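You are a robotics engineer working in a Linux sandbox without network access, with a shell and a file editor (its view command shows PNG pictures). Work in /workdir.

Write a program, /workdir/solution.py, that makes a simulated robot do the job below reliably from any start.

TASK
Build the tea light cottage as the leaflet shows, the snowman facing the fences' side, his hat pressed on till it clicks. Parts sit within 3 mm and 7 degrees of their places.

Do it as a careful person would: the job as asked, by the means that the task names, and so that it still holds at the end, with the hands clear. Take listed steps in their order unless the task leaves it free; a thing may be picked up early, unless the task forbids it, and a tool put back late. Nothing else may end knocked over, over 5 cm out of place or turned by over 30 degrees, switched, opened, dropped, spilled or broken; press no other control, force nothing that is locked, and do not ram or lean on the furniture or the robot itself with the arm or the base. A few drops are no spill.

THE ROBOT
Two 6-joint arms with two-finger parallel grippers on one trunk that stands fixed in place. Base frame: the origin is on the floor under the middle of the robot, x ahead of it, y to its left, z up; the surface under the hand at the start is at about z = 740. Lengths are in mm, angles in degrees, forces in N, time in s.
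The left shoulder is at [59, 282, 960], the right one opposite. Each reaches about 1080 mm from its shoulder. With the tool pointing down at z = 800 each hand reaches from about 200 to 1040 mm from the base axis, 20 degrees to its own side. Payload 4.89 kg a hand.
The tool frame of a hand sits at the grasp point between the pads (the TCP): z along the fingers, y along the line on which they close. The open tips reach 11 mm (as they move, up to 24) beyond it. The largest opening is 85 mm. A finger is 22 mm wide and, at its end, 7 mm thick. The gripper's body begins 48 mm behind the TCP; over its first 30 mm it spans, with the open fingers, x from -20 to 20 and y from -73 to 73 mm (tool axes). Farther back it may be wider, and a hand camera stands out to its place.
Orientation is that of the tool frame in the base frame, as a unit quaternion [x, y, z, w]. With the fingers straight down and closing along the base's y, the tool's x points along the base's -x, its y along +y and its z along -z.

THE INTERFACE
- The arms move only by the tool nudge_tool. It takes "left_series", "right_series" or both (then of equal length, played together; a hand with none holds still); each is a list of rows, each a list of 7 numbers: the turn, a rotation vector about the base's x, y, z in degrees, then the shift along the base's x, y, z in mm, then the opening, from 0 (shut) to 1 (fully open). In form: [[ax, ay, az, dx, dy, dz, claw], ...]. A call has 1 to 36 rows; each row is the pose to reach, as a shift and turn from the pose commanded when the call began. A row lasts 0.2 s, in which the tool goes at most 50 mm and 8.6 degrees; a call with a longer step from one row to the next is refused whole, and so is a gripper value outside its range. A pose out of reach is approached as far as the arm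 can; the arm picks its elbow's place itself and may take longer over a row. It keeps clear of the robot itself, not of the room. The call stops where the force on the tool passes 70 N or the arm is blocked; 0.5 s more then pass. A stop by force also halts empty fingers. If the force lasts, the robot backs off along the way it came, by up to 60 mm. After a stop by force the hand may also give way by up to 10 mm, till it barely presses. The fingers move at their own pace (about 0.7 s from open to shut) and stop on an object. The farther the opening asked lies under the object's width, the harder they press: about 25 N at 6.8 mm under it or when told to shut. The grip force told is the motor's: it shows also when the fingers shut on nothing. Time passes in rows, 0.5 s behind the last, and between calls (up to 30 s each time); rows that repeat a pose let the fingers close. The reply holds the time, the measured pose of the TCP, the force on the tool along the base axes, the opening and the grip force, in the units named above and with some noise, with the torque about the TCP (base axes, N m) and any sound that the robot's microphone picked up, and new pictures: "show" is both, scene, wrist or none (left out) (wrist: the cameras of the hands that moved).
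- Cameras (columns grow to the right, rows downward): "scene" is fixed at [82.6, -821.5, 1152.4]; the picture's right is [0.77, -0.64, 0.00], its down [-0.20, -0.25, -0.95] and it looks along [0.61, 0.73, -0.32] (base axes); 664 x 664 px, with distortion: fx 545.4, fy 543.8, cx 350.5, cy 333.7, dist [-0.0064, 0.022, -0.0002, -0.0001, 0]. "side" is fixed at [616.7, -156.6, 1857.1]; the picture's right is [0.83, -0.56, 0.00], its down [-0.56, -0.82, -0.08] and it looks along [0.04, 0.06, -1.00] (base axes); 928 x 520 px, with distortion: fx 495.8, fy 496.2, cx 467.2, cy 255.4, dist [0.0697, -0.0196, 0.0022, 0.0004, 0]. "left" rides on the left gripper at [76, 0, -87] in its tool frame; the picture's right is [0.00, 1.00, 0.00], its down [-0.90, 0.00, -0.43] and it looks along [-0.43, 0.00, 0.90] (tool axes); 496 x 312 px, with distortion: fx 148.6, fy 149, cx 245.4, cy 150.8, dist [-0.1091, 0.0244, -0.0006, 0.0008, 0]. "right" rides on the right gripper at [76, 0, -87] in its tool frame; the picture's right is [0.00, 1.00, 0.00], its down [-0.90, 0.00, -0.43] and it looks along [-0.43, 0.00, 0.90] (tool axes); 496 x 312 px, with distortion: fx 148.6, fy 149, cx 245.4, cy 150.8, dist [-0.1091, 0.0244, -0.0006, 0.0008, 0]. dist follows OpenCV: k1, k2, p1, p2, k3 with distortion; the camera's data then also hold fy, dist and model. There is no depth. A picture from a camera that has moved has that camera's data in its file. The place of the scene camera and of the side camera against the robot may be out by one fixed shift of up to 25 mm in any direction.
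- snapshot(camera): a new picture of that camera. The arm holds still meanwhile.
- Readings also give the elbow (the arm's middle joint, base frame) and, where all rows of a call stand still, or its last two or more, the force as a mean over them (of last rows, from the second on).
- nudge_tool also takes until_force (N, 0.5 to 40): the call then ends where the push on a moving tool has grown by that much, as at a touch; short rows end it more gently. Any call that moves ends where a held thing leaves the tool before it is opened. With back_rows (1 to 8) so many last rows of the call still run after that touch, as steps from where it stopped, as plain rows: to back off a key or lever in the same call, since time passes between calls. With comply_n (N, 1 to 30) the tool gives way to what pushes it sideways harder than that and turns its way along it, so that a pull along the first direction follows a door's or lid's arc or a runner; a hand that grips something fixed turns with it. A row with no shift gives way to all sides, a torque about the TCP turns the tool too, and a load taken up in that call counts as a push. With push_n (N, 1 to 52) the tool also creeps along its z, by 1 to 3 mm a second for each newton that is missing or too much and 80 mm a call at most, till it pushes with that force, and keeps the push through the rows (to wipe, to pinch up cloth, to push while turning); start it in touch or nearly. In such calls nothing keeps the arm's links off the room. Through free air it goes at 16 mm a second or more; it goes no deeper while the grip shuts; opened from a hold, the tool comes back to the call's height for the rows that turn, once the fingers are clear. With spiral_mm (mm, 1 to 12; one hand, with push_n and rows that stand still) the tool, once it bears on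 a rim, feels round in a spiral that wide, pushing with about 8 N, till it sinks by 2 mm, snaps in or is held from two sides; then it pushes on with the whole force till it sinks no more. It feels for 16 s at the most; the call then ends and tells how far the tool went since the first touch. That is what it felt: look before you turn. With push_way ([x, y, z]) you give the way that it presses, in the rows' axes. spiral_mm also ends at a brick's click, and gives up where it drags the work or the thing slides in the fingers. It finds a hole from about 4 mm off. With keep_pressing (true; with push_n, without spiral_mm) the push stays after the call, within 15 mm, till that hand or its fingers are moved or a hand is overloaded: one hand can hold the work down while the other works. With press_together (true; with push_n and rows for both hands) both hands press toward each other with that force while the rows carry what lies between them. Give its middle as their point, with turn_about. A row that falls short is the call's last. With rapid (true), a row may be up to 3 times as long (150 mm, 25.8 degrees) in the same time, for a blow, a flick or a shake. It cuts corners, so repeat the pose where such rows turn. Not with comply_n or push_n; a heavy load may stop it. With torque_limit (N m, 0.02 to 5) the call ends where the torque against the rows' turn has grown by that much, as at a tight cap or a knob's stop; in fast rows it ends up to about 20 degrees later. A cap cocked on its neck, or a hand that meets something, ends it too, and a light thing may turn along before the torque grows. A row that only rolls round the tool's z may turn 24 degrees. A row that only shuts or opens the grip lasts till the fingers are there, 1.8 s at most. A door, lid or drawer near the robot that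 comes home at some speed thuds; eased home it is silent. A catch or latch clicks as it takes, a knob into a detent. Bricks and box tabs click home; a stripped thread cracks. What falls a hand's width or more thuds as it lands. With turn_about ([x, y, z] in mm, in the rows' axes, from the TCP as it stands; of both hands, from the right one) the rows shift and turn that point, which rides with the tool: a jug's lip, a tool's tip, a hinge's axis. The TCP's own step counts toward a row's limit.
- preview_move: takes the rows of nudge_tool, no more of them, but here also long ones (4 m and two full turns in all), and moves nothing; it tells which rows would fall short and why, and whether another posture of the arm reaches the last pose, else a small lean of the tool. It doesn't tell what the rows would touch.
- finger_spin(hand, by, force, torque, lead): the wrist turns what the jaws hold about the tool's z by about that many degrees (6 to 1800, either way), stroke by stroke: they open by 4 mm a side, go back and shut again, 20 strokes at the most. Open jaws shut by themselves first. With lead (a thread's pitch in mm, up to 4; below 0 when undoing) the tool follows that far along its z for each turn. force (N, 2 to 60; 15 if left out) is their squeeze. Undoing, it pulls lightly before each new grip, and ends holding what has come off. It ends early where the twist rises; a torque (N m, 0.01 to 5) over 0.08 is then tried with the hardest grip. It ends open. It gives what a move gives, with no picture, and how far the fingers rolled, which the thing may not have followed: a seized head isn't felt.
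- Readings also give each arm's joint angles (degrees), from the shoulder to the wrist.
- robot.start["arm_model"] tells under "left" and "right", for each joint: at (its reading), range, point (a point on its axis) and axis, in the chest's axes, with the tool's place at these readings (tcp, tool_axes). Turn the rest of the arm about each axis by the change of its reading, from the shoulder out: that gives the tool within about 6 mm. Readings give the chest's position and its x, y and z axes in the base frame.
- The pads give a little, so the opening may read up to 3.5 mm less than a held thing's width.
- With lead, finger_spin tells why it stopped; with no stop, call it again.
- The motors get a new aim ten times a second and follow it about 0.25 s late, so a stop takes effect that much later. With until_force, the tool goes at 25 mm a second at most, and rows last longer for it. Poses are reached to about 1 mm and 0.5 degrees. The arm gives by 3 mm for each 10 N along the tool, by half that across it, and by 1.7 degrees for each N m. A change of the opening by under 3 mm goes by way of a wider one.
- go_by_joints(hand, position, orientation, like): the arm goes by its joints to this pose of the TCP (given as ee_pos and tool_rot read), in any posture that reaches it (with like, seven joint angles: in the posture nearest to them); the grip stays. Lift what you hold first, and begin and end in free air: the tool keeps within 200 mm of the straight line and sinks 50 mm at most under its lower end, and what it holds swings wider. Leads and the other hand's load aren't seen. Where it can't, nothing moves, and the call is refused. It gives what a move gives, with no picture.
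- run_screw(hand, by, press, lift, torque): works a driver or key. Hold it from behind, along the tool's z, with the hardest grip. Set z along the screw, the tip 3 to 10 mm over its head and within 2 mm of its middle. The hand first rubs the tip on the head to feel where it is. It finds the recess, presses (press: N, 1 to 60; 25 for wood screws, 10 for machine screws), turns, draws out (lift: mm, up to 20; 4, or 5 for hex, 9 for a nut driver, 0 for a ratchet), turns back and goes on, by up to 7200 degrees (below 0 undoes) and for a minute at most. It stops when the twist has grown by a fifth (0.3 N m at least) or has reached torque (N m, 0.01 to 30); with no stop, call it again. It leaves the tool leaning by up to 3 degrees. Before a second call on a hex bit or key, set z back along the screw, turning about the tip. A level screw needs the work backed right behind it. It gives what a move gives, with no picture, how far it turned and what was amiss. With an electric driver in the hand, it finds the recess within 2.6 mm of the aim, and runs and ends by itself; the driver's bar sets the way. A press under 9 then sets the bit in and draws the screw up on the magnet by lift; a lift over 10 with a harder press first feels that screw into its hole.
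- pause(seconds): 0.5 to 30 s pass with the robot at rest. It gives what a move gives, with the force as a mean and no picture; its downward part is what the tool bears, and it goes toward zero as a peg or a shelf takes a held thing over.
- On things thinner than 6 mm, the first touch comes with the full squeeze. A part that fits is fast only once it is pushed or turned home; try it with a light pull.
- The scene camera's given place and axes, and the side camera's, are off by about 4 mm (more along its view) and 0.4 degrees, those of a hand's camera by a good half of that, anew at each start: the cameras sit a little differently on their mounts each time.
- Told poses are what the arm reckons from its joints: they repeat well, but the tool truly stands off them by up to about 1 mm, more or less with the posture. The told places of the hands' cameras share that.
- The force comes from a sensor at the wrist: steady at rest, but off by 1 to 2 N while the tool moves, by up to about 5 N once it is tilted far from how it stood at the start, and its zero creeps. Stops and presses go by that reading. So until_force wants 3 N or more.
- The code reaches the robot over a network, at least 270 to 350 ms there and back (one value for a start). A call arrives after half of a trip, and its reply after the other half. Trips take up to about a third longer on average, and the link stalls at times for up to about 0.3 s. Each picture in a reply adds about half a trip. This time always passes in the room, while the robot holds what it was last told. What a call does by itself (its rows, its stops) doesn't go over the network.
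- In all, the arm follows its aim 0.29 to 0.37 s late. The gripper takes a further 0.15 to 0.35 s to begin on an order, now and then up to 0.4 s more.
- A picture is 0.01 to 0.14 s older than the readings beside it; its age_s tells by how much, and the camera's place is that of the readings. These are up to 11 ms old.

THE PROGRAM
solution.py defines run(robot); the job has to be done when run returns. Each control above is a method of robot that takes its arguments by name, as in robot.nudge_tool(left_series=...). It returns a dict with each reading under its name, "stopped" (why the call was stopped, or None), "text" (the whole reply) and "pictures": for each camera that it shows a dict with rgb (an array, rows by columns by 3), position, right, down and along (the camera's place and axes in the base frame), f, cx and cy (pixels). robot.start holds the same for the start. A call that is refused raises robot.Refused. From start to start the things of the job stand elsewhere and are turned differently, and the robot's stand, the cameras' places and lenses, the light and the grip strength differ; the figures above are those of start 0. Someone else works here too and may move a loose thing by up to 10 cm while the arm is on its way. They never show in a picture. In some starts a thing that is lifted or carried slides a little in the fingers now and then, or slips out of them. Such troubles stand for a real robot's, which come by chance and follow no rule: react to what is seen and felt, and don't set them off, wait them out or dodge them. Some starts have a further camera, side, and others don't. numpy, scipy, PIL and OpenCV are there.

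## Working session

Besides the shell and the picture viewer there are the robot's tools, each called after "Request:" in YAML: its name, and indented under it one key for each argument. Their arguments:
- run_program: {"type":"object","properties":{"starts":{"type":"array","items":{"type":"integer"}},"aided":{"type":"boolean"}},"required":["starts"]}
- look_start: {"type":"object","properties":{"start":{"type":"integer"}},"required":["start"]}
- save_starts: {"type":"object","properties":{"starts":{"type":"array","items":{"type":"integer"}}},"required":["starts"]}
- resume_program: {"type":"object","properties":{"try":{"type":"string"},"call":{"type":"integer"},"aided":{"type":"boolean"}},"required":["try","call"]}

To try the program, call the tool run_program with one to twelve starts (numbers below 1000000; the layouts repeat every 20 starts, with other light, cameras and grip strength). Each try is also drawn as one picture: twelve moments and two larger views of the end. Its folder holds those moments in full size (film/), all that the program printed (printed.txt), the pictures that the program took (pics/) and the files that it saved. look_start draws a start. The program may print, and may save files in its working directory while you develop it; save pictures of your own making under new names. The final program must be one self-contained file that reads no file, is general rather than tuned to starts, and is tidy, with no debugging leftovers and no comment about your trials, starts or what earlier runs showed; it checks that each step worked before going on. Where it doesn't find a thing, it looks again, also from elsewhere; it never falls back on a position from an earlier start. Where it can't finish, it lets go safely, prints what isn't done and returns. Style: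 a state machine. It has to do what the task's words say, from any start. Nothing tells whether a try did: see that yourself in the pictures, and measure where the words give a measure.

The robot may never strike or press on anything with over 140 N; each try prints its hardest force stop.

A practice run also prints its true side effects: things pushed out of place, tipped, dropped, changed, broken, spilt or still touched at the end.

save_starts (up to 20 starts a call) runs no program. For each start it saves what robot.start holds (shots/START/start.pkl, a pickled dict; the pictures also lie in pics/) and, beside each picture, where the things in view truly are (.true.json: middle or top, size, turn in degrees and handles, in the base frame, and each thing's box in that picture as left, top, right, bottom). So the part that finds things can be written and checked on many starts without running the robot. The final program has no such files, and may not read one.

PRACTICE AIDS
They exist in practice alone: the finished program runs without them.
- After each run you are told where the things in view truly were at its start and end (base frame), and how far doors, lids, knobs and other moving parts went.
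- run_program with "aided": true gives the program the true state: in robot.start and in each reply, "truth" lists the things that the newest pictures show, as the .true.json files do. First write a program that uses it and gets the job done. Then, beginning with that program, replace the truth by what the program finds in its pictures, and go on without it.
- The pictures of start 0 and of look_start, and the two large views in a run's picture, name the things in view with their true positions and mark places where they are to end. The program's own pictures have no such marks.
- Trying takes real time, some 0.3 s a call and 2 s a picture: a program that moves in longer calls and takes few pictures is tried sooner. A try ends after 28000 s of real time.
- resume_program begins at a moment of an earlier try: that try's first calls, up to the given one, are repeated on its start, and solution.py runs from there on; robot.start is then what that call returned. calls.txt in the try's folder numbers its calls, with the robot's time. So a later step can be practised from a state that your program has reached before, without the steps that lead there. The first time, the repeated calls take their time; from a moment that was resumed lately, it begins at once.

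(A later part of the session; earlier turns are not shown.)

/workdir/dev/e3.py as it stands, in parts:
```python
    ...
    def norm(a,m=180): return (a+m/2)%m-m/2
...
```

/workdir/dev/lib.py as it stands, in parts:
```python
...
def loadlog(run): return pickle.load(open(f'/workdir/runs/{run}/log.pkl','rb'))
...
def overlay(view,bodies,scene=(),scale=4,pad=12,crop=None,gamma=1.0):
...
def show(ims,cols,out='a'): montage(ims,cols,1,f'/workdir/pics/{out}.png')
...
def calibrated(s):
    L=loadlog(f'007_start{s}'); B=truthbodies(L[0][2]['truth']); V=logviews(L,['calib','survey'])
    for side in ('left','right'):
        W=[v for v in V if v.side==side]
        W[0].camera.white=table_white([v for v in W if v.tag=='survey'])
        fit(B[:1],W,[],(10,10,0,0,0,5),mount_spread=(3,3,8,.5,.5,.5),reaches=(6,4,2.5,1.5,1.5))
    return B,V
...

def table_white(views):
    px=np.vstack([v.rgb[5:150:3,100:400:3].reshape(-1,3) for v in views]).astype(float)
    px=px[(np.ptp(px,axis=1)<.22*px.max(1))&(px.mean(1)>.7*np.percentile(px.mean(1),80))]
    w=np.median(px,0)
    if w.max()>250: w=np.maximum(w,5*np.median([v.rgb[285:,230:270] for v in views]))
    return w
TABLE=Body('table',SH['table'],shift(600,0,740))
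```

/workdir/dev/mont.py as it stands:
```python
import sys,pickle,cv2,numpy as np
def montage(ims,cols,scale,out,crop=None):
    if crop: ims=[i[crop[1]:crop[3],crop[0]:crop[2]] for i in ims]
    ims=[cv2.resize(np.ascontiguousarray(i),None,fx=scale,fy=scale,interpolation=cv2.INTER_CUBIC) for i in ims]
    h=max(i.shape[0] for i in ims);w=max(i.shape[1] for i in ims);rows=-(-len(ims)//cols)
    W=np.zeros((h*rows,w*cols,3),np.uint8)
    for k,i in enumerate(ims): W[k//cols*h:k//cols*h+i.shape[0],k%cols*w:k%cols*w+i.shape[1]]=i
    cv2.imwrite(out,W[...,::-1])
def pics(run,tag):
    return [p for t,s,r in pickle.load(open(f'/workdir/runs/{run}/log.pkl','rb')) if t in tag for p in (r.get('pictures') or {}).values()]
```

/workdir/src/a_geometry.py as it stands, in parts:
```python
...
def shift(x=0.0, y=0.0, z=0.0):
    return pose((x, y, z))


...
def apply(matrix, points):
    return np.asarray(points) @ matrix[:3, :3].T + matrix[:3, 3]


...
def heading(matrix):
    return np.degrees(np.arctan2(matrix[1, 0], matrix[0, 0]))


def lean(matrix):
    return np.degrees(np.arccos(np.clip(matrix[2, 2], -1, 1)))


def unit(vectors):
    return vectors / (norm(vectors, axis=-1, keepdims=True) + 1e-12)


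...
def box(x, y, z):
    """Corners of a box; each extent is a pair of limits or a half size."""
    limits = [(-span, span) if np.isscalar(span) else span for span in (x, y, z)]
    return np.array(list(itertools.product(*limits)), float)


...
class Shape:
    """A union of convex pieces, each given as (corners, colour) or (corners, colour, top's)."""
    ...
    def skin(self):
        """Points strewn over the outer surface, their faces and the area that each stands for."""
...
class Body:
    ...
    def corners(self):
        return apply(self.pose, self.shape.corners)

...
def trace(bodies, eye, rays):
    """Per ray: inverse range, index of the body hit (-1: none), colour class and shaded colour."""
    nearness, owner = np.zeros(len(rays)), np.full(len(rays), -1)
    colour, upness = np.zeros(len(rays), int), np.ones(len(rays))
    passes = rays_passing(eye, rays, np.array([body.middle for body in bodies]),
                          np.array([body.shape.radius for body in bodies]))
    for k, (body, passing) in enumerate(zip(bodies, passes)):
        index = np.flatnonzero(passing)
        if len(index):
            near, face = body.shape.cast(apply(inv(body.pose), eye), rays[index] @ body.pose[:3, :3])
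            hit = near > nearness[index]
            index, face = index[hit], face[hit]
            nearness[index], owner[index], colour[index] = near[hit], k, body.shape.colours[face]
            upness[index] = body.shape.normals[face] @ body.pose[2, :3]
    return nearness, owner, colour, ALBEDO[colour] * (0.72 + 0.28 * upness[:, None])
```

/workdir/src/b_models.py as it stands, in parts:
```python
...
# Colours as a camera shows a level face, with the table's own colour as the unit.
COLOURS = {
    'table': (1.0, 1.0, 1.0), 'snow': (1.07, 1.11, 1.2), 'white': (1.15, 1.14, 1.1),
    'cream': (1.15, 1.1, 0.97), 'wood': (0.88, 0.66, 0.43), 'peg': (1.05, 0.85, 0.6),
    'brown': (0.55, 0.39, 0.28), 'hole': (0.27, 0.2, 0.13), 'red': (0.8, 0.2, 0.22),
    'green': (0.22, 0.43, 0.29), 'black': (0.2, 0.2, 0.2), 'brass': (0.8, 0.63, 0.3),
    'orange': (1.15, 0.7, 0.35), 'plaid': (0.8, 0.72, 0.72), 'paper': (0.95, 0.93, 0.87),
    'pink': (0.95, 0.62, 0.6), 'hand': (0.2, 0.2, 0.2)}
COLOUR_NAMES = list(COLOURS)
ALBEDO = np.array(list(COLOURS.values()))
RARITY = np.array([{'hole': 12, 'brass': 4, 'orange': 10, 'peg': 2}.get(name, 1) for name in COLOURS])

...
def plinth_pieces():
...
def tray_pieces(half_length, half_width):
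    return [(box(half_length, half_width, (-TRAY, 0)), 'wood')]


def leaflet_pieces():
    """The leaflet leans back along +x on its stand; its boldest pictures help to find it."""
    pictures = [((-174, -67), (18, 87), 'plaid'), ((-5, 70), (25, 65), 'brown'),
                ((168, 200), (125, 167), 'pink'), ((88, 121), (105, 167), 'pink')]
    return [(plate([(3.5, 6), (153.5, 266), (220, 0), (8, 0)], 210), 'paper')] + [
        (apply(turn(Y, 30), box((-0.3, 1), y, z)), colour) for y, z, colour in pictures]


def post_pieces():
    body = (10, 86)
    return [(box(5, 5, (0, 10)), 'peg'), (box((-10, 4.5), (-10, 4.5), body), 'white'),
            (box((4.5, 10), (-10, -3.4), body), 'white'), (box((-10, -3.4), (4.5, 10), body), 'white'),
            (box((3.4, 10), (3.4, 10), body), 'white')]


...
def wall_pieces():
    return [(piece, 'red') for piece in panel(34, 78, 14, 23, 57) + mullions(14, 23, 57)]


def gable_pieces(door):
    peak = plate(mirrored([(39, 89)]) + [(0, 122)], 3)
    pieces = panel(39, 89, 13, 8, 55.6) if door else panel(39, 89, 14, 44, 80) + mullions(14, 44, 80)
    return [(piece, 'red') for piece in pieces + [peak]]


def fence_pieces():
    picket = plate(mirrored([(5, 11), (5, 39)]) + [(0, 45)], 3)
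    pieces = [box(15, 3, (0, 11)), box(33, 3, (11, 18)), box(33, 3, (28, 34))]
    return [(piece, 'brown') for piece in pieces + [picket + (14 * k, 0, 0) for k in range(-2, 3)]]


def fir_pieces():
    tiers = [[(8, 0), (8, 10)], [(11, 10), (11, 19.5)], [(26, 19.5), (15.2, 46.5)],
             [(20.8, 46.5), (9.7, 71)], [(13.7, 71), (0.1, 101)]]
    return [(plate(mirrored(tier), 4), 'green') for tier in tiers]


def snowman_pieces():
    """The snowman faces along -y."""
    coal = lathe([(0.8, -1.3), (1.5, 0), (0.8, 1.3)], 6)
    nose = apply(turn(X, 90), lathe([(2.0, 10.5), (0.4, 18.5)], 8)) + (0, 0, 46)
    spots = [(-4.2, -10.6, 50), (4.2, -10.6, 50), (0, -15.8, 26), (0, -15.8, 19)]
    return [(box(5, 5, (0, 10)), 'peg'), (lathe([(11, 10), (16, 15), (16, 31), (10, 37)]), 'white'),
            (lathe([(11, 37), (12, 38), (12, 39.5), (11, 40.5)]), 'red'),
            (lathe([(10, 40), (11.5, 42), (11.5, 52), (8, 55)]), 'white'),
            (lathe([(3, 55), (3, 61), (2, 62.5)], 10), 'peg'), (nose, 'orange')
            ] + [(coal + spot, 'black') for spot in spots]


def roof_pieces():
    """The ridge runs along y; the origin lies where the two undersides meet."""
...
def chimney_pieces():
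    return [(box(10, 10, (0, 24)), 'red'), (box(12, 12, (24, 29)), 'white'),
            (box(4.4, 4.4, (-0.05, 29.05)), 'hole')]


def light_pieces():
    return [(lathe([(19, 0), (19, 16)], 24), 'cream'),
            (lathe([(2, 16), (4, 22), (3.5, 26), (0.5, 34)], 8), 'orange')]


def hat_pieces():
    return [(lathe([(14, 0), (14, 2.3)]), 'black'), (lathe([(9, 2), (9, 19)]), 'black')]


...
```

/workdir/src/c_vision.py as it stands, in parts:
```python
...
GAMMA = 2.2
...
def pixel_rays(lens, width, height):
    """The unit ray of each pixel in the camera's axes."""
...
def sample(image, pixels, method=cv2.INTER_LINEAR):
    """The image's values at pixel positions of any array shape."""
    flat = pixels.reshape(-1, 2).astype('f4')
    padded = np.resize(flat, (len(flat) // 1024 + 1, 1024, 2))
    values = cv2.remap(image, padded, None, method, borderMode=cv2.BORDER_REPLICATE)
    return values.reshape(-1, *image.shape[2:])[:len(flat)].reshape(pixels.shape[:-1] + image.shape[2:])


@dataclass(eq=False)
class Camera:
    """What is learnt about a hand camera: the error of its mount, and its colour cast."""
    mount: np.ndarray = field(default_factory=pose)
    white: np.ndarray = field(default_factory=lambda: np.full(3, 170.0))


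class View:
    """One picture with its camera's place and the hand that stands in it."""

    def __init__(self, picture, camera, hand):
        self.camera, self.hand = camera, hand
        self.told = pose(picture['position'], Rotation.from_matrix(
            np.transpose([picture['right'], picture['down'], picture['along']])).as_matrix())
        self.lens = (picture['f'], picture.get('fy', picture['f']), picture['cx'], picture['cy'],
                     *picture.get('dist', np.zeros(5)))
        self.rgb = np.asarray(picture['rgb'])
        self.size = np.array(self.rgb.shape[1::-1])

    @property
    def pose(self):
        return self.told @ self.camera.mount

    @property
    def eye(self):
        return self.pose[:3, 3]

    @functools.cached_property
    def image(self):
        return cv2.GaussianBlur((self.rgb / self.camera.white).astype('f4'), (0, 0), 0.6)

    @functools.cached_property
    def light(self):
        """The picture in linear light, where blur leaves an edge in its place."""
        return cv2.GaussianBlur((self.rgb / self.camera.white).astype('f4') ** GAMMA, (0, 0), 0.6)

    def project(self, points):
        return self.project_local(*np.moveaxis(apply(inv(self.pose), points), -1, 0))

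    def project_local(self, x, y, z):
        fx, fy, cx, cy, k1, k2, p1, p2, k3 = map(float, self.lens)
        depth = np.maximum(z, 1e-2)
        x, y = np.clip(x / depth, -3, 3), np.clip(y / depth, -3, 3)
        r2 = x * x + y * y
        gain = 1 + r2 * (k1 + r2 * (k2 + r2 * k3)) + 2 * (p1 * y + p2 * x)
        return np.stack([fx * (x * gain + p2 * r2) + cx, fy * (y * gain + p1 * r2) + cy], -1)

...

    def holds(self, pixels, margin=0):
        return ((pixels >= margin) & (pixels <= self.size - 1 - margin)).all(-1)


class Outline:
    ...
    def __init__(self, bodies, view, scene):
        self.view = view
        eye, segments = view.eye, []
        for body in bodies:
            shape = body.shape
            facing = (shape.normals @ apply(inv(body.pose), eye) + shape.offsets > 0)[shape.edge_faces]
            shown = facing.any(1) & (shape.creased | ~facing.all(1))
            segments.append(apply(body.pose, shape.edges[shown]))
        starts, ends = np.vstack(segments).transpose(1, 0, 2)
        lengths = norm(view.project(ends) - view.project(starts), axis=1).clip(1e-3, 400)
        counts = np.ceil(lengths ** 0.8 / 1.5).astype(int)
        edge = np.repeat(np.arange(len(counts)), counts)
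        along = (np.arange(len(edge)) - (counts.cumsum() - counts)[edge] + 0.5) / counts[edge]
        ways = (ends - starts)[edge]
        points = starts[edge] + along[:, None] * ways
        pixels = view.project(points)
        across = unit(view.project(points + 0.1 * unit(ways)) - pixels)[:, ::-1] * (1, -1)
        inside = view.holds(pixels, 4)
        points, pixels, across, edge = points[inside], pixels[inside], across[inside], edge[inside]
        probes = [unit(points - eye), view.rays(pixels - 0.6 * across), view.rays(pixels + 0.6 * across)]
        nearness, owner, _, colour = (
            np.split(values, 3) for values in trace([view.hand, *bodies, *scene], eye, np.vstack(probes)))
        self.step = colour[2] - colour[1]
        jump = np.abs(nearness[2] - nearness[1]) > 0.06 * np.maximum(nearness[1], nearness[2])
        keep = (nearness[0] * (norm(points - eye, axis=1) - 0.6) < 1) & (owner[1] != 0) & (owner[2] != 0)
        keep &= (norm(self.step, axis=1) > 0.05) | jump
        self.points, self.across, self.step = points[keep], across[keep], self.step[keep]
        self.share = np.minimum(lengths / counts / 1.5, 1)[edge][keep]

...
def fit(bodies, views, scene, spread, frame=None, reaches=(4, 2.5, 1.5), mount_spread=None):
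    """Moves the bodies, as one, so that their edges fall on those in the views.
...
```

```bash
cd /workdir/src; python3 - <<'EOF'
s=open('b_models.py').read()
a=s.index("COLOURS = {"); b=s.index("COLOUR_NAMES")
s=s[:a]+'''COLOURS = {
    'table': (1.0, 1.0, 1.0), 'snow': (1.07, 1.09, 1.13), 'white': (1.13, 1.11, 1.08),
    'cream': (1.13, 1.09, 1.01), 'wood': (0.7, 0.57, 0.42), 'peg': (1.05, 0.9, 0.71),
    'brown': (0.52, 0.39, 0.28), 'hole': (0.24, 0.2, 0.15), 'red': (0.78, 0.23, 0.23),
    'green': (0.35, 0.5, 0.36), 'black': (0.26, 0.26, 0.26), 'brass': (0.92, 0.77, 0.42),
    'flame': (1.2, 0.95, 0.55), 'carrot': (1.15, 0.68, 0.42), 'plaid': (0.78, 0.73, 0.72),
    'paper': (1.2, 1.17, 1.12), 'pink': (0.96, 0.72, 0.7), 'hand': (0.24, 0.24, 0.24)}
'''+s[b:]
s=s.replace("(nose, 'orange')","(nose, 'carrot')").replace("8), 'orange')]","8), 'flame')]")
s=s.replace("{'hole': 12, 'brass': 4, 'orange': 10, 'peg': 2}.get(name, 1) for name in COLOURS])","{'hole': 12, 'brass': 4, 'flame': 4, 'carrot': 8, 'peg': 2, 'pink': 4}.get(name, 1)\n                   for name in COLOURS])")
s+='''
@dataclass(eq=False)
class Kind:
    """A sort of thing: its shape, how it can stand and how it can be held."""
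    name: str
    shape: Shape
    symmetry: int = 1  # how many turns about z leave it the same
    lookalikes: int = 1  # how many turns about z leave it nearly the same
    slotted: bool = False  # stands in a tray's slot and not on its own foot
    pinches: tuple = ()


@dataclass
class Pinch:
    """Where pads can hold a part: the point between them, their directions about z, the width."""
    point: tuple
    headings: tuple
    width: float
    depths: tuple  # how far the fingertips may reach beyond the point, the best first
    cost: float = 0.0


ROUND = tuple(range(0, 180, 15))
KINDS = {kind.name: kind for kind in (
    Kind('plinth', Shape(plinth_pieces()), lookalikes=2),
    Kind('large tray', Shape(tray_pieces(140, 135)), 2, 4),
    Kind('small tray', Shape(tray_pieces(125, 125)), 4),
    Kind('leaflet', Shape(leaflet_pieces())),
    Kind('roof', Shape(roof_pieces()), 2),
    Kind('door gable', Shape(gable_pieces(door=True)), 2, slotted=True),
    Kind('window gable', Shape(gable_pieces(door=False)), 2, slotted=True),
    Kind('side wall', Shape(wall_pieces()), 2, slotted=True),
    Kind('fir', Shape(fir_pieces()), 2, slotted=True),
    Kind('post', Shape(post_pieces()), 1, 4, slotted=True),
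    Kind('fence', Shape(fence_pieces()), 2, slotted=True),
    Kind('chimney', Shape(chimney_pieces()), 4),
    Kind('tea light', Shape(light_pieces()), 24),
    Kind('snowman', Shape(snowman_pieces()), 1, 18),
    Kind('hat', Shape(hat_pieces()), 24))}
TABLE = Shape([(box(1500, 1500, (-30, 0)), 'table')])

'''
open('b_models.py','w').write(s)
s=open('a_geometry.py').read()
s=s.replace("ALBEDO[colour] * (0.72 + 0.28 * upness[:, None])","ALBEDO[colour] * np.maximum(0.63 + 0.37 * upness, 0.45)[:, None]")
open('a_geometry.py','w').write(s)
s=open('c_vision.py').read()
s=s.replace('''    def holds(self''','''    def exposed(self, colours):
        return np.minimum(colours, 255 / self.camera.white)

    def holds(self''')
s=s.replace("self.step = colour[2] - colour[1]","self.step = view.exposed(colour[2]) - view.exposed(colour[1])")
s+='''
def traits(image):
    """Brightness contrast and hue, in which shadows count for little."""
    red, green, blue = np.moveaxis(np.log(image + 0.2), 2, 0)
    brightness = (red + green + blue) / 3
    return np.dstack([brightness - 0.8 * cv2.GaussianBlur(brightness, (0, 0), 3.5),
                      1.2 * (red - green), 1.2 * (green - blue)])


@dataclass
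class Merit:
    """How much better the views are explained with a body than without it."""
    gain: float  # the fall of the squared error
    agreement: float  # the correlation of what it adds with what was unexplained
    energy: float  # the square sum of what it adds, small where it is hardly in view


def merit(body, views, scene):
    scene = [other for other in scene if other is not body]
    product = signal = unexplained = 0.0
    for view in views:
        pixels = view.project(body.corners)
        low = np.maximum(pixels.min(0) - 8, 0).astype(int)
        high = np.minimum(pixels.max(0) + 9, view.size).astype(int)
        if (high - low).min() < 12:
            continue
        fine = 2 if np.prod(high - low) < 9000 else 1
        columns, rows = ((np.arange(a * fine, b * fine) + 0.5) / fine - 0.5 for a, b in zip(low, high))
        rays = view.rays(np.dstack(np.meshgrid(columns, rows)).reshape(-1, 2))
        near, owner, _, behind = trace([view.hand, *scene], view.eye, rays)
        own_near, _, _, own = trace([body], view.eye, rays)
        covered = own_near > near

        def shrunk(values):
            image = values.reshape(len(rows), len(columns), -1).astype('f4')
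            return cv2.resize(image, tuple(high - low), interpolation=cv2.INTER_AREA)

        def blurred(colours):
            return view.exposed(cv2.GaussianBlur(shrunk(colours ** GAMMA), (0, 0), 0.9) ** (1 / GAMMA))

        around = np.ones((5, 5))
        counted = cv2.dilate(shrunk(covered), around) > 0
        counted &= cv2.dilate(shrunk((owner == 0) & ~covered), around) == 0
        without = traits(blurred(behind))
        added = (traits(blurred(np.where(covered[:, None], own, behind))) - without)[counted]
        rest = (traits(view.image[low[1]:high[1], low[0]:high[0]]) - without)[counted]
        product += (added * rest).sum()
        signal += (added ** 2).sum()
        unexplained += (rest ** 2).sum()
    return Merit(2 * product - signal, product / np.sqrt(signal * unexplained + 1e-9), signal)

'''
open('c_vision.py','w').write(s)
EOF
cat > d_search.py <<'EOF'

# ------------------------------------------------------------------------------------ search

def hue(colours):
    return np.diff(colours, axis=-1) / (colours.sum(-1, keepdims=True) + 0.2)


def table_white(views):
    """The table's colour in a camera; where it is overexposed, the dark hand tells the level."""
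    colours = np.vstack([view.rgb[:150:3, 100:-100:3].reshape(-1, 3) for view in views]).astype(float)
    bright = colours.mean(1) > 0.7 * np.percentile(colours.mean(1), 80)
    white = np.median(colours[bright & (np.ptp(colours, axis=1) < 0.22 * colours.max(1))], axis=0)
    hand = np.median([view.rgb[-25:, 230:270] for view in views])
    return np.maximum(white, 5 * hand) if white.max() > 250 else white


def table_area(views, height):
    """The outline of the light table top, as the half planes that bound it."""
    x, y = np.mgrid[200:1150:10, -900:900:10]
    points = np.dstack([x, y, np.full(x.shape, height)])
    votes = np.zeros(x.shape)
    for view in views:
        pixels = view.project(points)
        colours = sample(view.image, pixels)
        plain = (norm(hue(colours), axis=2) < 0.02) & (colours.mean(2) > 0.7)
        votes += np.where(plain, 1, -1) * (view.holds(pixels) & (pixels[..., 1] < view.size[1] / 2))
    _, labels = cv2.connectedComponents(cv2.erode((votes > 0).astype('u1'), np.ones((3, 3))))
    sizes = np.bincount(labels.ravel()) * (np.arange(labels.max() + 1) > 0)
    return ConvexHull(points[(sizes > 0.2 * sizes.max())[labels], :2]).equations - (0, 0, 10)


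def within(area, points):
    return (points[..., :2] @ area[:, :2].T + area[:, 2] < 0).all(-1)


class Evidence:
    """For each pixel of a view, how well each colour explains what the known things don't."""

    def __init__(self, view, scene, area):
        self.view, self.maps, self.likeness = view, {}, {}
        self.rays = pixel_rays(view.lens, *view.size).reshape(-1, 3) @ view.pose[:3, :3].T
        self.nearness, owner, _, self.expected = trace([view.hand, *scene], view.eye, self.rays)
        ranges = (scene[0].pose[2, 3] - view.eye[2]) / np.minimum(self.rays[:, 2], -1e-3)
        usable = within(area, view.eye + self.rays * ranges[:, None]) & (owner != 0)
        self.usable = cv2.erode(self.grid(usable), np.ones((5, 5)))
        self.hues, self.brightness = hue(view.image), view.image.mean(2)
        self.explained = None

    def grid(self, values):
        return values.reshape(*self.view.size[::-1], *values.shape[1:]).astype('f4')

    def add(self, body):
        nearness, _, _, colours = trace([body], self.view.eye, self.rays)
        covered = nearness > self.nearness
        if covered.any():
            self.nearness[covered], self.expected[covered] = nearness[covered], colours[covered]
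            self.maps, self.explained = {}, None

    def explain(self):
        expected = self.view.exposed(cv2.GaussianBlur(self.grid(self.expected), (0, 0), 1.0))
        hues, brightness = hue(expected).astype('f4'), expected.mean(2).astype('f4')
        ratio = (self.brightness + 0.1) / (brightness + 0.1)
        shade = cv2.medianBlur((100 * ratio.clip(0.6, 1.2)).astype('u1'), 41) / np.float32(100)
        hue_slack, slack = (cv2.morphologyEx(values, cv2.MORPH_GRADIENT, np.ones((3, 3)))
                            for values in (hues, np.log(brightness + 0.1)))
        error = (((self.hues - hues) / (0.011 + 0.7 * hue_slack + 0.1 * np.abs(hues))) ** 2).sum(2)
        error += (np.log(ratio / shade) / (0.08 + 0.7 * slack)) ** 2
        self.explained = np.exp(-error / 2)

    def of(self, colour):
        if colour not in self.likeness:
            albedo = ALBEDO[colour]
            shade = (self.brightness / albedo.mean()).clip(0.4, 1.3)
            nearest = self.view.exposed(shade[..., None] * albedo).astype('f4')
            slack = 0.008 + 0.3 * norm(hue(albedo)) + 0.004 / (self.brightness[..., None] + 0.05)
            error = (((self.hues - hue(nearest)) / slack) ** 2).sum(2)
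            error += ((self.brightness - nearest.mean(2)) / 0.08) ** 2
            self.likeness[colour] = np.exp(-error / 2).astype('f4')
        if self.explained is None:
            self.explain()
        if colour not in self.maps:
            like, explained = self.likeness[colour], self.explained
            self.maps[colour] = self.usable * ((1 - explained) * (1.2 * like - 0.2)
                                               + explained * (0.85 * like - 1))
        return self.maps[colour]

    def support(self, shape, poses, count):
        """The evidence for each pose, summed over so many points of the shape's skin."""
        points, faces, areas = (values[:count] for values in shape.skin)
        totals = np.zeros(len(poses))
        local = (inv(self.view.pose) @ poses).astype('f4')
        middles = local[:, :3, :3] @ shape.middle + local[:, :3, 3]
        seen = np.flatnonzero(self.view.holds(self.view.project_local(*middles.T), -shape.radius / 2))
        if len(seen):
            axes, origins = local[seen, :3, :3], local[seen, :3, 3:]
            spots = axes @ points.T.astype('f4') + origins
            facing = -(spots * (axes @ shape.normals[faces].T.astype('f4'))).sum(1)
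            ranges = np.sqrt((spots ** 2).sum(1))
            pixels = self.view.project_local(*spots.transpose(1, 0, 2))
            column, row = (pixels.clip(0, self.view.size - 1) + 0.5).astype('i4').transpose(2, 0, 1)
            index = row * self.view.size[0] + column
            weights = np.maximum(facing, 0) / ranges ** 3 * self.view.holds(pixels)
            weights *= self.nearness[index] * (ranges - 4) < 1
            for colour in np.unique(shape.colours[faces]):
                own = shape.colours[faces] == colour
                totals[seen] += (self.of(colour).ravel()[index[:, own]] * weights[:, own]) @ areas[own]
        return totals * self.view.lens[0] ** 2 * len(shape.skin[0]) / len(points)


@functools.lru_cache(maxsize=None)
def resting_poses(name):
    """The ways a part can rest on a level surface at z = 0, upright first."""
    shape = KINDS[name].shape
    hull = ConvexHull(shape.corners)
    centre = np.average(shape.skin[0], 0, shape.skin[2])
    poses = [shift(z=-shape.corners[:, 2].min())]
    for plane, triangle in zip(hull.equations, shape.corners[hull.simplices]):
        weights = np.linalg.lstsq(np.c_[triangle.T - centre[:, None], plane[:3]], np.zeros(3), None)
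        weights = np.linalg.solve(np.r_[np.c_[triangle.T, plane[:3]], [[1, 1, 1, 0]]], np.r_[centre, 1])
        if weights[:3].min() > -0.02 and all(other[2, :3] @ plane[:3] > -0.97 for other in poses):
            axes = Rotation.align_vectors([-Z], [plane[:3]])[0].as_matrix()
            poses.append(pose((0, 0, -plane[3]), axes))
    return np.array(poses)


class Search:
    """Finds things in a set of views, given what is known of the scene (the table first)."""

    def __init__(self, views, scene, area):
        self.views, self.scene, self.area = views, list(scene), area
        self.evidence = [Evidence(view, scene, area) for view in views]
        self.random = np.random.default_rng(len(scene))

    def add(self, body):
        self.scene.append(body)
        for evidence in self.evidence:
            evidence.add(body)

    def support(self, shape, poses, count):
        total = sum(evidence.support(shape, poses, count) for evidence in self.evidence)
        return np.where(within(self.area, poses[:, :3, 3]), total, -1e9)

    def proposals(self, kind, stances, count):
        """Poses that put a point of the skin behind a pixel that speaks for its colour."""
        points, faces, _ = kind.shape.skin
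        colours, batches = kind.shape.colours[faces], []
        for colour in np.unique(colours):
            own = points[colours == colour]
            odds = np.array([cv2.blur(evidence.of(colour), (3, 3))[::2, ::2]
                             for evidence in self.evidence]).clip(0).astype(float) ** 2 + 1e-9
            size = int(count * (len(own) / len(points) + 1 / len(set(colours))) / 2)
            which, row, column = np.unravel_index(
                self.random.choice(odds.size, size, p=odds.ravel() / odds.sum()), odds.shape)
            poses = stances[self.random.integers(len(stances), size=size)]
            poses[:, :3, :3] = Rotation.from_rotvec(
                np.outer(self.random.uniform(-np.pi, np.pi, size), Z)).as_matrix() @ poses[:, :3, :3]
            spots = (poses[:, :3, :3] @ self.random.choice(own, size)[..., None])[..., 0] + poses[:, :3, 3]
            for k, view in enumerate(self.views):
                rays = view.rays(2.0 * np.c_[column, row][which == k])
                ranges = (spots[which == k, 2] - view.eye[2]) / np.minimum(rays[:, 2], -1e-3)
                poses[which == k, :3, 3] += view.eye + rays * ranges[:, None] - spots[which == k]
            batches.append(poses)
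        return np.concatenate(batches)

    def climb(self, shape, poses, tilting):
        """Improves each pose by random steps that grow shorter."""
        reach = 3 + shape.radius / 8
        spread = np.array([reach, reach, 3 * tilting, 10 * tilting, 10 * tilting, 14])
        for scale in (1, 0.8, 0.6, 0.45, 0.3, 0.2, 0.12):
            steps = self.random.normal(size=(len(poses), 20, 6)) * spread * scale
            steps[:, 0] = 0
            trials = np.repeat(poses, 20, axis=0)
            middles = trials[:, :3, :3] @ shape.middle + trials[:, :3, 3] + steps.reshape(-1, 6)[:, :3]
            trials[:, :3, :3] = (Rotation.from_rotvec(steps.reshape(-1, 6)[:, 3:], degrees=True).as_matrix()
                                 @ trials[:, :3, :3])
            trials[:, :3, 3] = middles - trials[:, :3, :3] @ shape.middle
            scores = self.support(shape, trials, 300).reshape(-1, 20)
            poses = trials[np.arange(len(poses)) * 20 + scores.argmax(1)]
        return poses, scores.max(1)

    def best(self, kind, stances, tilting):
        """The body of this kind that explains the views best, with its merit."""
        shape = kind.shape
        poses = self.proposals(kind, stances, 5000)
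        poses = poses[np.argsort(-self.support(shape, poses, 60))[:500]]
        poses = distinct(shape, poses, self.support(shape, poses, 300), 16, 3)
        poses, scores = self.climb(shape, poses, False)
        trials = [(placed, False) for placed in distinct(shape, poses, scores, 4, 2)]
        if tilting:
            poses, scores = self.climb(shape, distinct(shape, poses, scores, 8, 3), True)
            trials += [(placed, True) for placed in distinct(shape, poses, scores, 2, 1)]
        results = []
        for placed, free in trials:
            body = Body(kind.name, shape, placed)
            views = best_views(body, self.views, 4)
            fit([body], views, self.scene, (5, 5, 4 * free, 8 * free, 8 * free, 8), reaches=(4, 3, 2))
            results.append((merit(body, self.views, self.scene), 0.9 if free else 1.0, body))
        worth, _, body = max(results, key=lambda result: result[0].gain * result[1])
        return worth, body


def distinct(shape, poses, scores, count, per_place):
    """The best poses, but only a few of them from any one place."""
    middles = poses[:, :3, :3] @ shape.middle + poses[:, :3, 3]
    chosen = []
    for k in np.argsort(-scores):
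        if len(chosen) < count and (norm(middles[chosen] - middles[k], axis=1) < 20).sum() < per_place:
            chosen.append(k)
    return poses[chosen]


def best_views(body, views, count):
    """The views that show the most of a body."""
    points = apply(body.pose, body.shape.skin[0][:60])

    def shown(view):
        rays = points - view.eye
        free = trace([view.hand], view.eye, unit(rays))[0] * norm(rays, axis=1) < 1
        return (free & view.holds(view.project(points))).mean() / norm(body.middle - view.eye)

    return sorted(views, key=shown, reverse=True)[:count]

EOF
sed -i '/np.linalg.lstsq(np.c_\[triangle/d' d_search.py
cd ../dev; python3 - <<'EOF'
s=open('lib.py').read()
a=s.index("def table_white"); b=s.index("TABLE=Body")
s=s[:a]+"TAB=Body('table',TABLE,shift(600,0,740))\n"
s+='''
def drawn(view,bodies,scene,scale=1.25): return overlay(view,bodies,scene,scale=scale,crop=(0,0,496,250))
def errs(found,T):
    out=[]
    for t in T:
        c=[b for b in found if b.name.split()[-1] in t['name'] and (b.name in t['name'] or 'gable' not in b.name)]
        if not c: out.append(t['name'][-8:]+' MISSING'); continue
        b=min(c,key=lambda b:norm(b.middle-t['centre'])); d=b.middle-t['centre']; per=360/KINDS[b.name].symmetry
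        a=(heading(b.pose)-t['yaw']+per/2)%per-per/2 if per>20 else 0
        if norm(d)>4 or abs(a)>4 or abs(lean(b.pose)-t['tilt'])>4: out.append(f"{b.name} {d.round(1)} yaw{a:.0f} lean{lean(b.pose):.0f}/{t['tilt']}")
    return out
'''
open('lib.py','w').write(s)
EOF
cat > t10.py <<'EOF'
from lib import *
ims=[]
for s in map(int,sys.argv[1:]):
    B,V=calibrated(s); V=[v for v in V if v.tag=='survey']; t0=time.time()
    S=Search(V,[TAB],table_area(V,740)); log=[]
    for n in ('plinth','large tray','small tray','leaflet'):
        k=KINDS[n]; t=time.time(); w,b=S.best(k,shift(z=740)@resting_poses(n)[:1],False); S.add(b); log.append(f"{n} {w.gain:.0f}/{w.agreement:.2f} {b.pose[:2,3].round()} {heading(b.pose):.0f} t{time.time()-t:.1f}")
    for group in (['roof'],['door gable','window gable','side wall','side wall'],['fir']*2,['post']*4,['fence']*2,['chimney','tea light','snowman','hat']):
        cand={}
        while group:
            t=time.time()
            for n in set(group)-set(cand):
                k=KINDS[n]; up=resting_poses(n)[0]
                cand[n]=S.best(k,np.array([shift(z=746)@up] if k.slotted else [shift(z=740)@up,shift(z=756)@up]),not k.slotted)
            w,b=max(cand.values(),key=lambda c:c[0].gain); S.add(b); group.remove(b.name)
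            cand={n:c for n,c in cand.items() if n!=b.name and norm(c[1].middle-b.middle)>b.shape.radius+20}
            log.append(f"{b.name} {w.gain:.1f}/{w.agreement:.2f}"+(f" {b.pose[:3,3].round()} l{lean(b.pose):.0f}" if b.name in('snowman','hat') else '')+f" t{time.time()-t:.1f}")
    print(s,round(time.time()-t0),'; '.join(log)); print('   ERR',errs(S.scene,loadlog(f'007_start{s}')[0][2]['truth']),flush=True)
    ims+=[drawn(V[i],S.scene[1:],[TAB]) for i in (1,5,7)]
show(ims,3)
EOF
python3 t10.py 0 1
```

```text
0 41 plinth 1529/0.90 [609.   9.] -9 t3.1; large tray 7431/0.86 [ 711. -336.] 0 t1.6; small tray 8297/0.76 [666. 266.] 85 t1.5; leaflet 571/0.43 [ 928. -527.] 110 t3.7; roof 11.0/0.29 t2.9; door gable 3322.6/0.94 t4.0; window gable 2962.2/0.92 t2.3; side wall 1368.8/0.96 t1.0; side wall 1137.3/0.96 t1.0; fir 537.7/0.94 t1.3; fir 439.8/0.93 t1.0; post 205.1/0.86 t1.2; post 115.1/0.83 t1.1; post 82.1/0.88 t1.7; post -4.5/0.25 t1.3; fence 74.7/0.80 t1.2; fence 52.4/0.88 t1.4; chimney 290.7/0.95 t8.7; hat 209.0/0.96 [ 670. -133.  740.] l0 t0.1; tea light 136.3/0.84 t0.1; snowman 31.3/0.74 [ 524. -273.  740.] l0 t0.1
   ERR ['post [ 0.4 -0.5  0. ] yaw-177 lean0/0', 'post [ 0.2 -1.7  0. ] yaw-91 lean0/0', 'post [ 5.2 60.3  0. ] yaw-91 lean0/0', 'roof [167.8 222.7 -10.9] yaw54 lean21/7']
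1 33 plinth 985/0.82 [719.  63.] -92 t3.3; large tray 10810/0.91 [ 711. -234.] -0 t2.1; small tray 6271/0.77 [670. 374.] 90 t1.7; leaflet -559/0.27 [ 416. -447.] 31 t3.4; roof 236.0/0.62 t1.9; door gable 2752.8/0.93 t2.8; window gable 1705.7/0.93 t2.1; side wall 1062.3/0.95 t0.0; side wall 898.2/0.96 t0.9; fir 702.5/0.93 t1.2; fir 570.6/0.94 t0.8; post 175.9/0.92 t1.0; post 152.7/0.91 t1.3; post -4.9/0.28 t1.3; post -6.8/0.28 t1.2; fence 78.4/0.81 t1.2; fence 55.7/0.87 t0.8; chimney 128.2/0.91 t5.2; hat 123.4/0.95 [ 751. -304.  756.] l0 t0.0; tea light 103.8/0.93 t0.0; snowman 82.5/0.84 [586. -48. 740.] l0 t0.0
   ERR ['post [  -0.6 -122.9   -0. ] yaw180 lean0/0', 'post [ -0.6 -60.9  -0. ] yaw180 lean0/0', 'post [ 0.4  1.1 -0. ] yaw180 lean0/0', 'post [ 0.2  1.  -0. ] yaw-90 lean0/0', 'roof [25.1 -2.2  1.7] yaw-1 lean2/7']
```

```bash
cd /workdir; ls; ls src dev runs; wc -l src/* dev/*.py
```

```text
dev
pics
runs
shots
show_truth.py
solution.py
src
start0
dev:
base.py
camlib.py
e1.py
e2.py
e3.py
e4.py
leaf.py
lib.py
meas.py
mont.py
t1.py
t10.py
t2.py
t3.py
t4.py
t5.py
t6.py
t7.py
t8.py
t9.py

runs:
002_start19
003_start0
004_start0
005_start7
006_start7
007_start0
007_start1
007_start14
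007_start17
007_start19
007_start2
007_start3
007_start4
007_start5
007_start6
007_start8
007_start9

src:
a_geometry.py
b_models.py
c_vision.py
d_search.py
  203 src/a_geometry.py
  190 src/b_models.py
  233 src/c_vision.py
  221 src/d_search.py
   28 dev/base.py
   26 dev/camlib.py
   27 dev/e1.py
   45 dev/e2.py
   37 dev/e3.py
   32 dev/e4.py
   34 dev/leaf.py
   66 dev/lib.py
   19 dev/meas.py
   10 dev/mont.py
   13 dev/t1.py
   20 dev/t10.py
   27 dev/t2.py
   28 dev/t3.py
   18 dev/t4.py
   23 dev/t5.py
   14 dev/t6.py
   12 dev/t7.py
   25 dev/t8.py
   37 dev/t9.py
 1388 total
```

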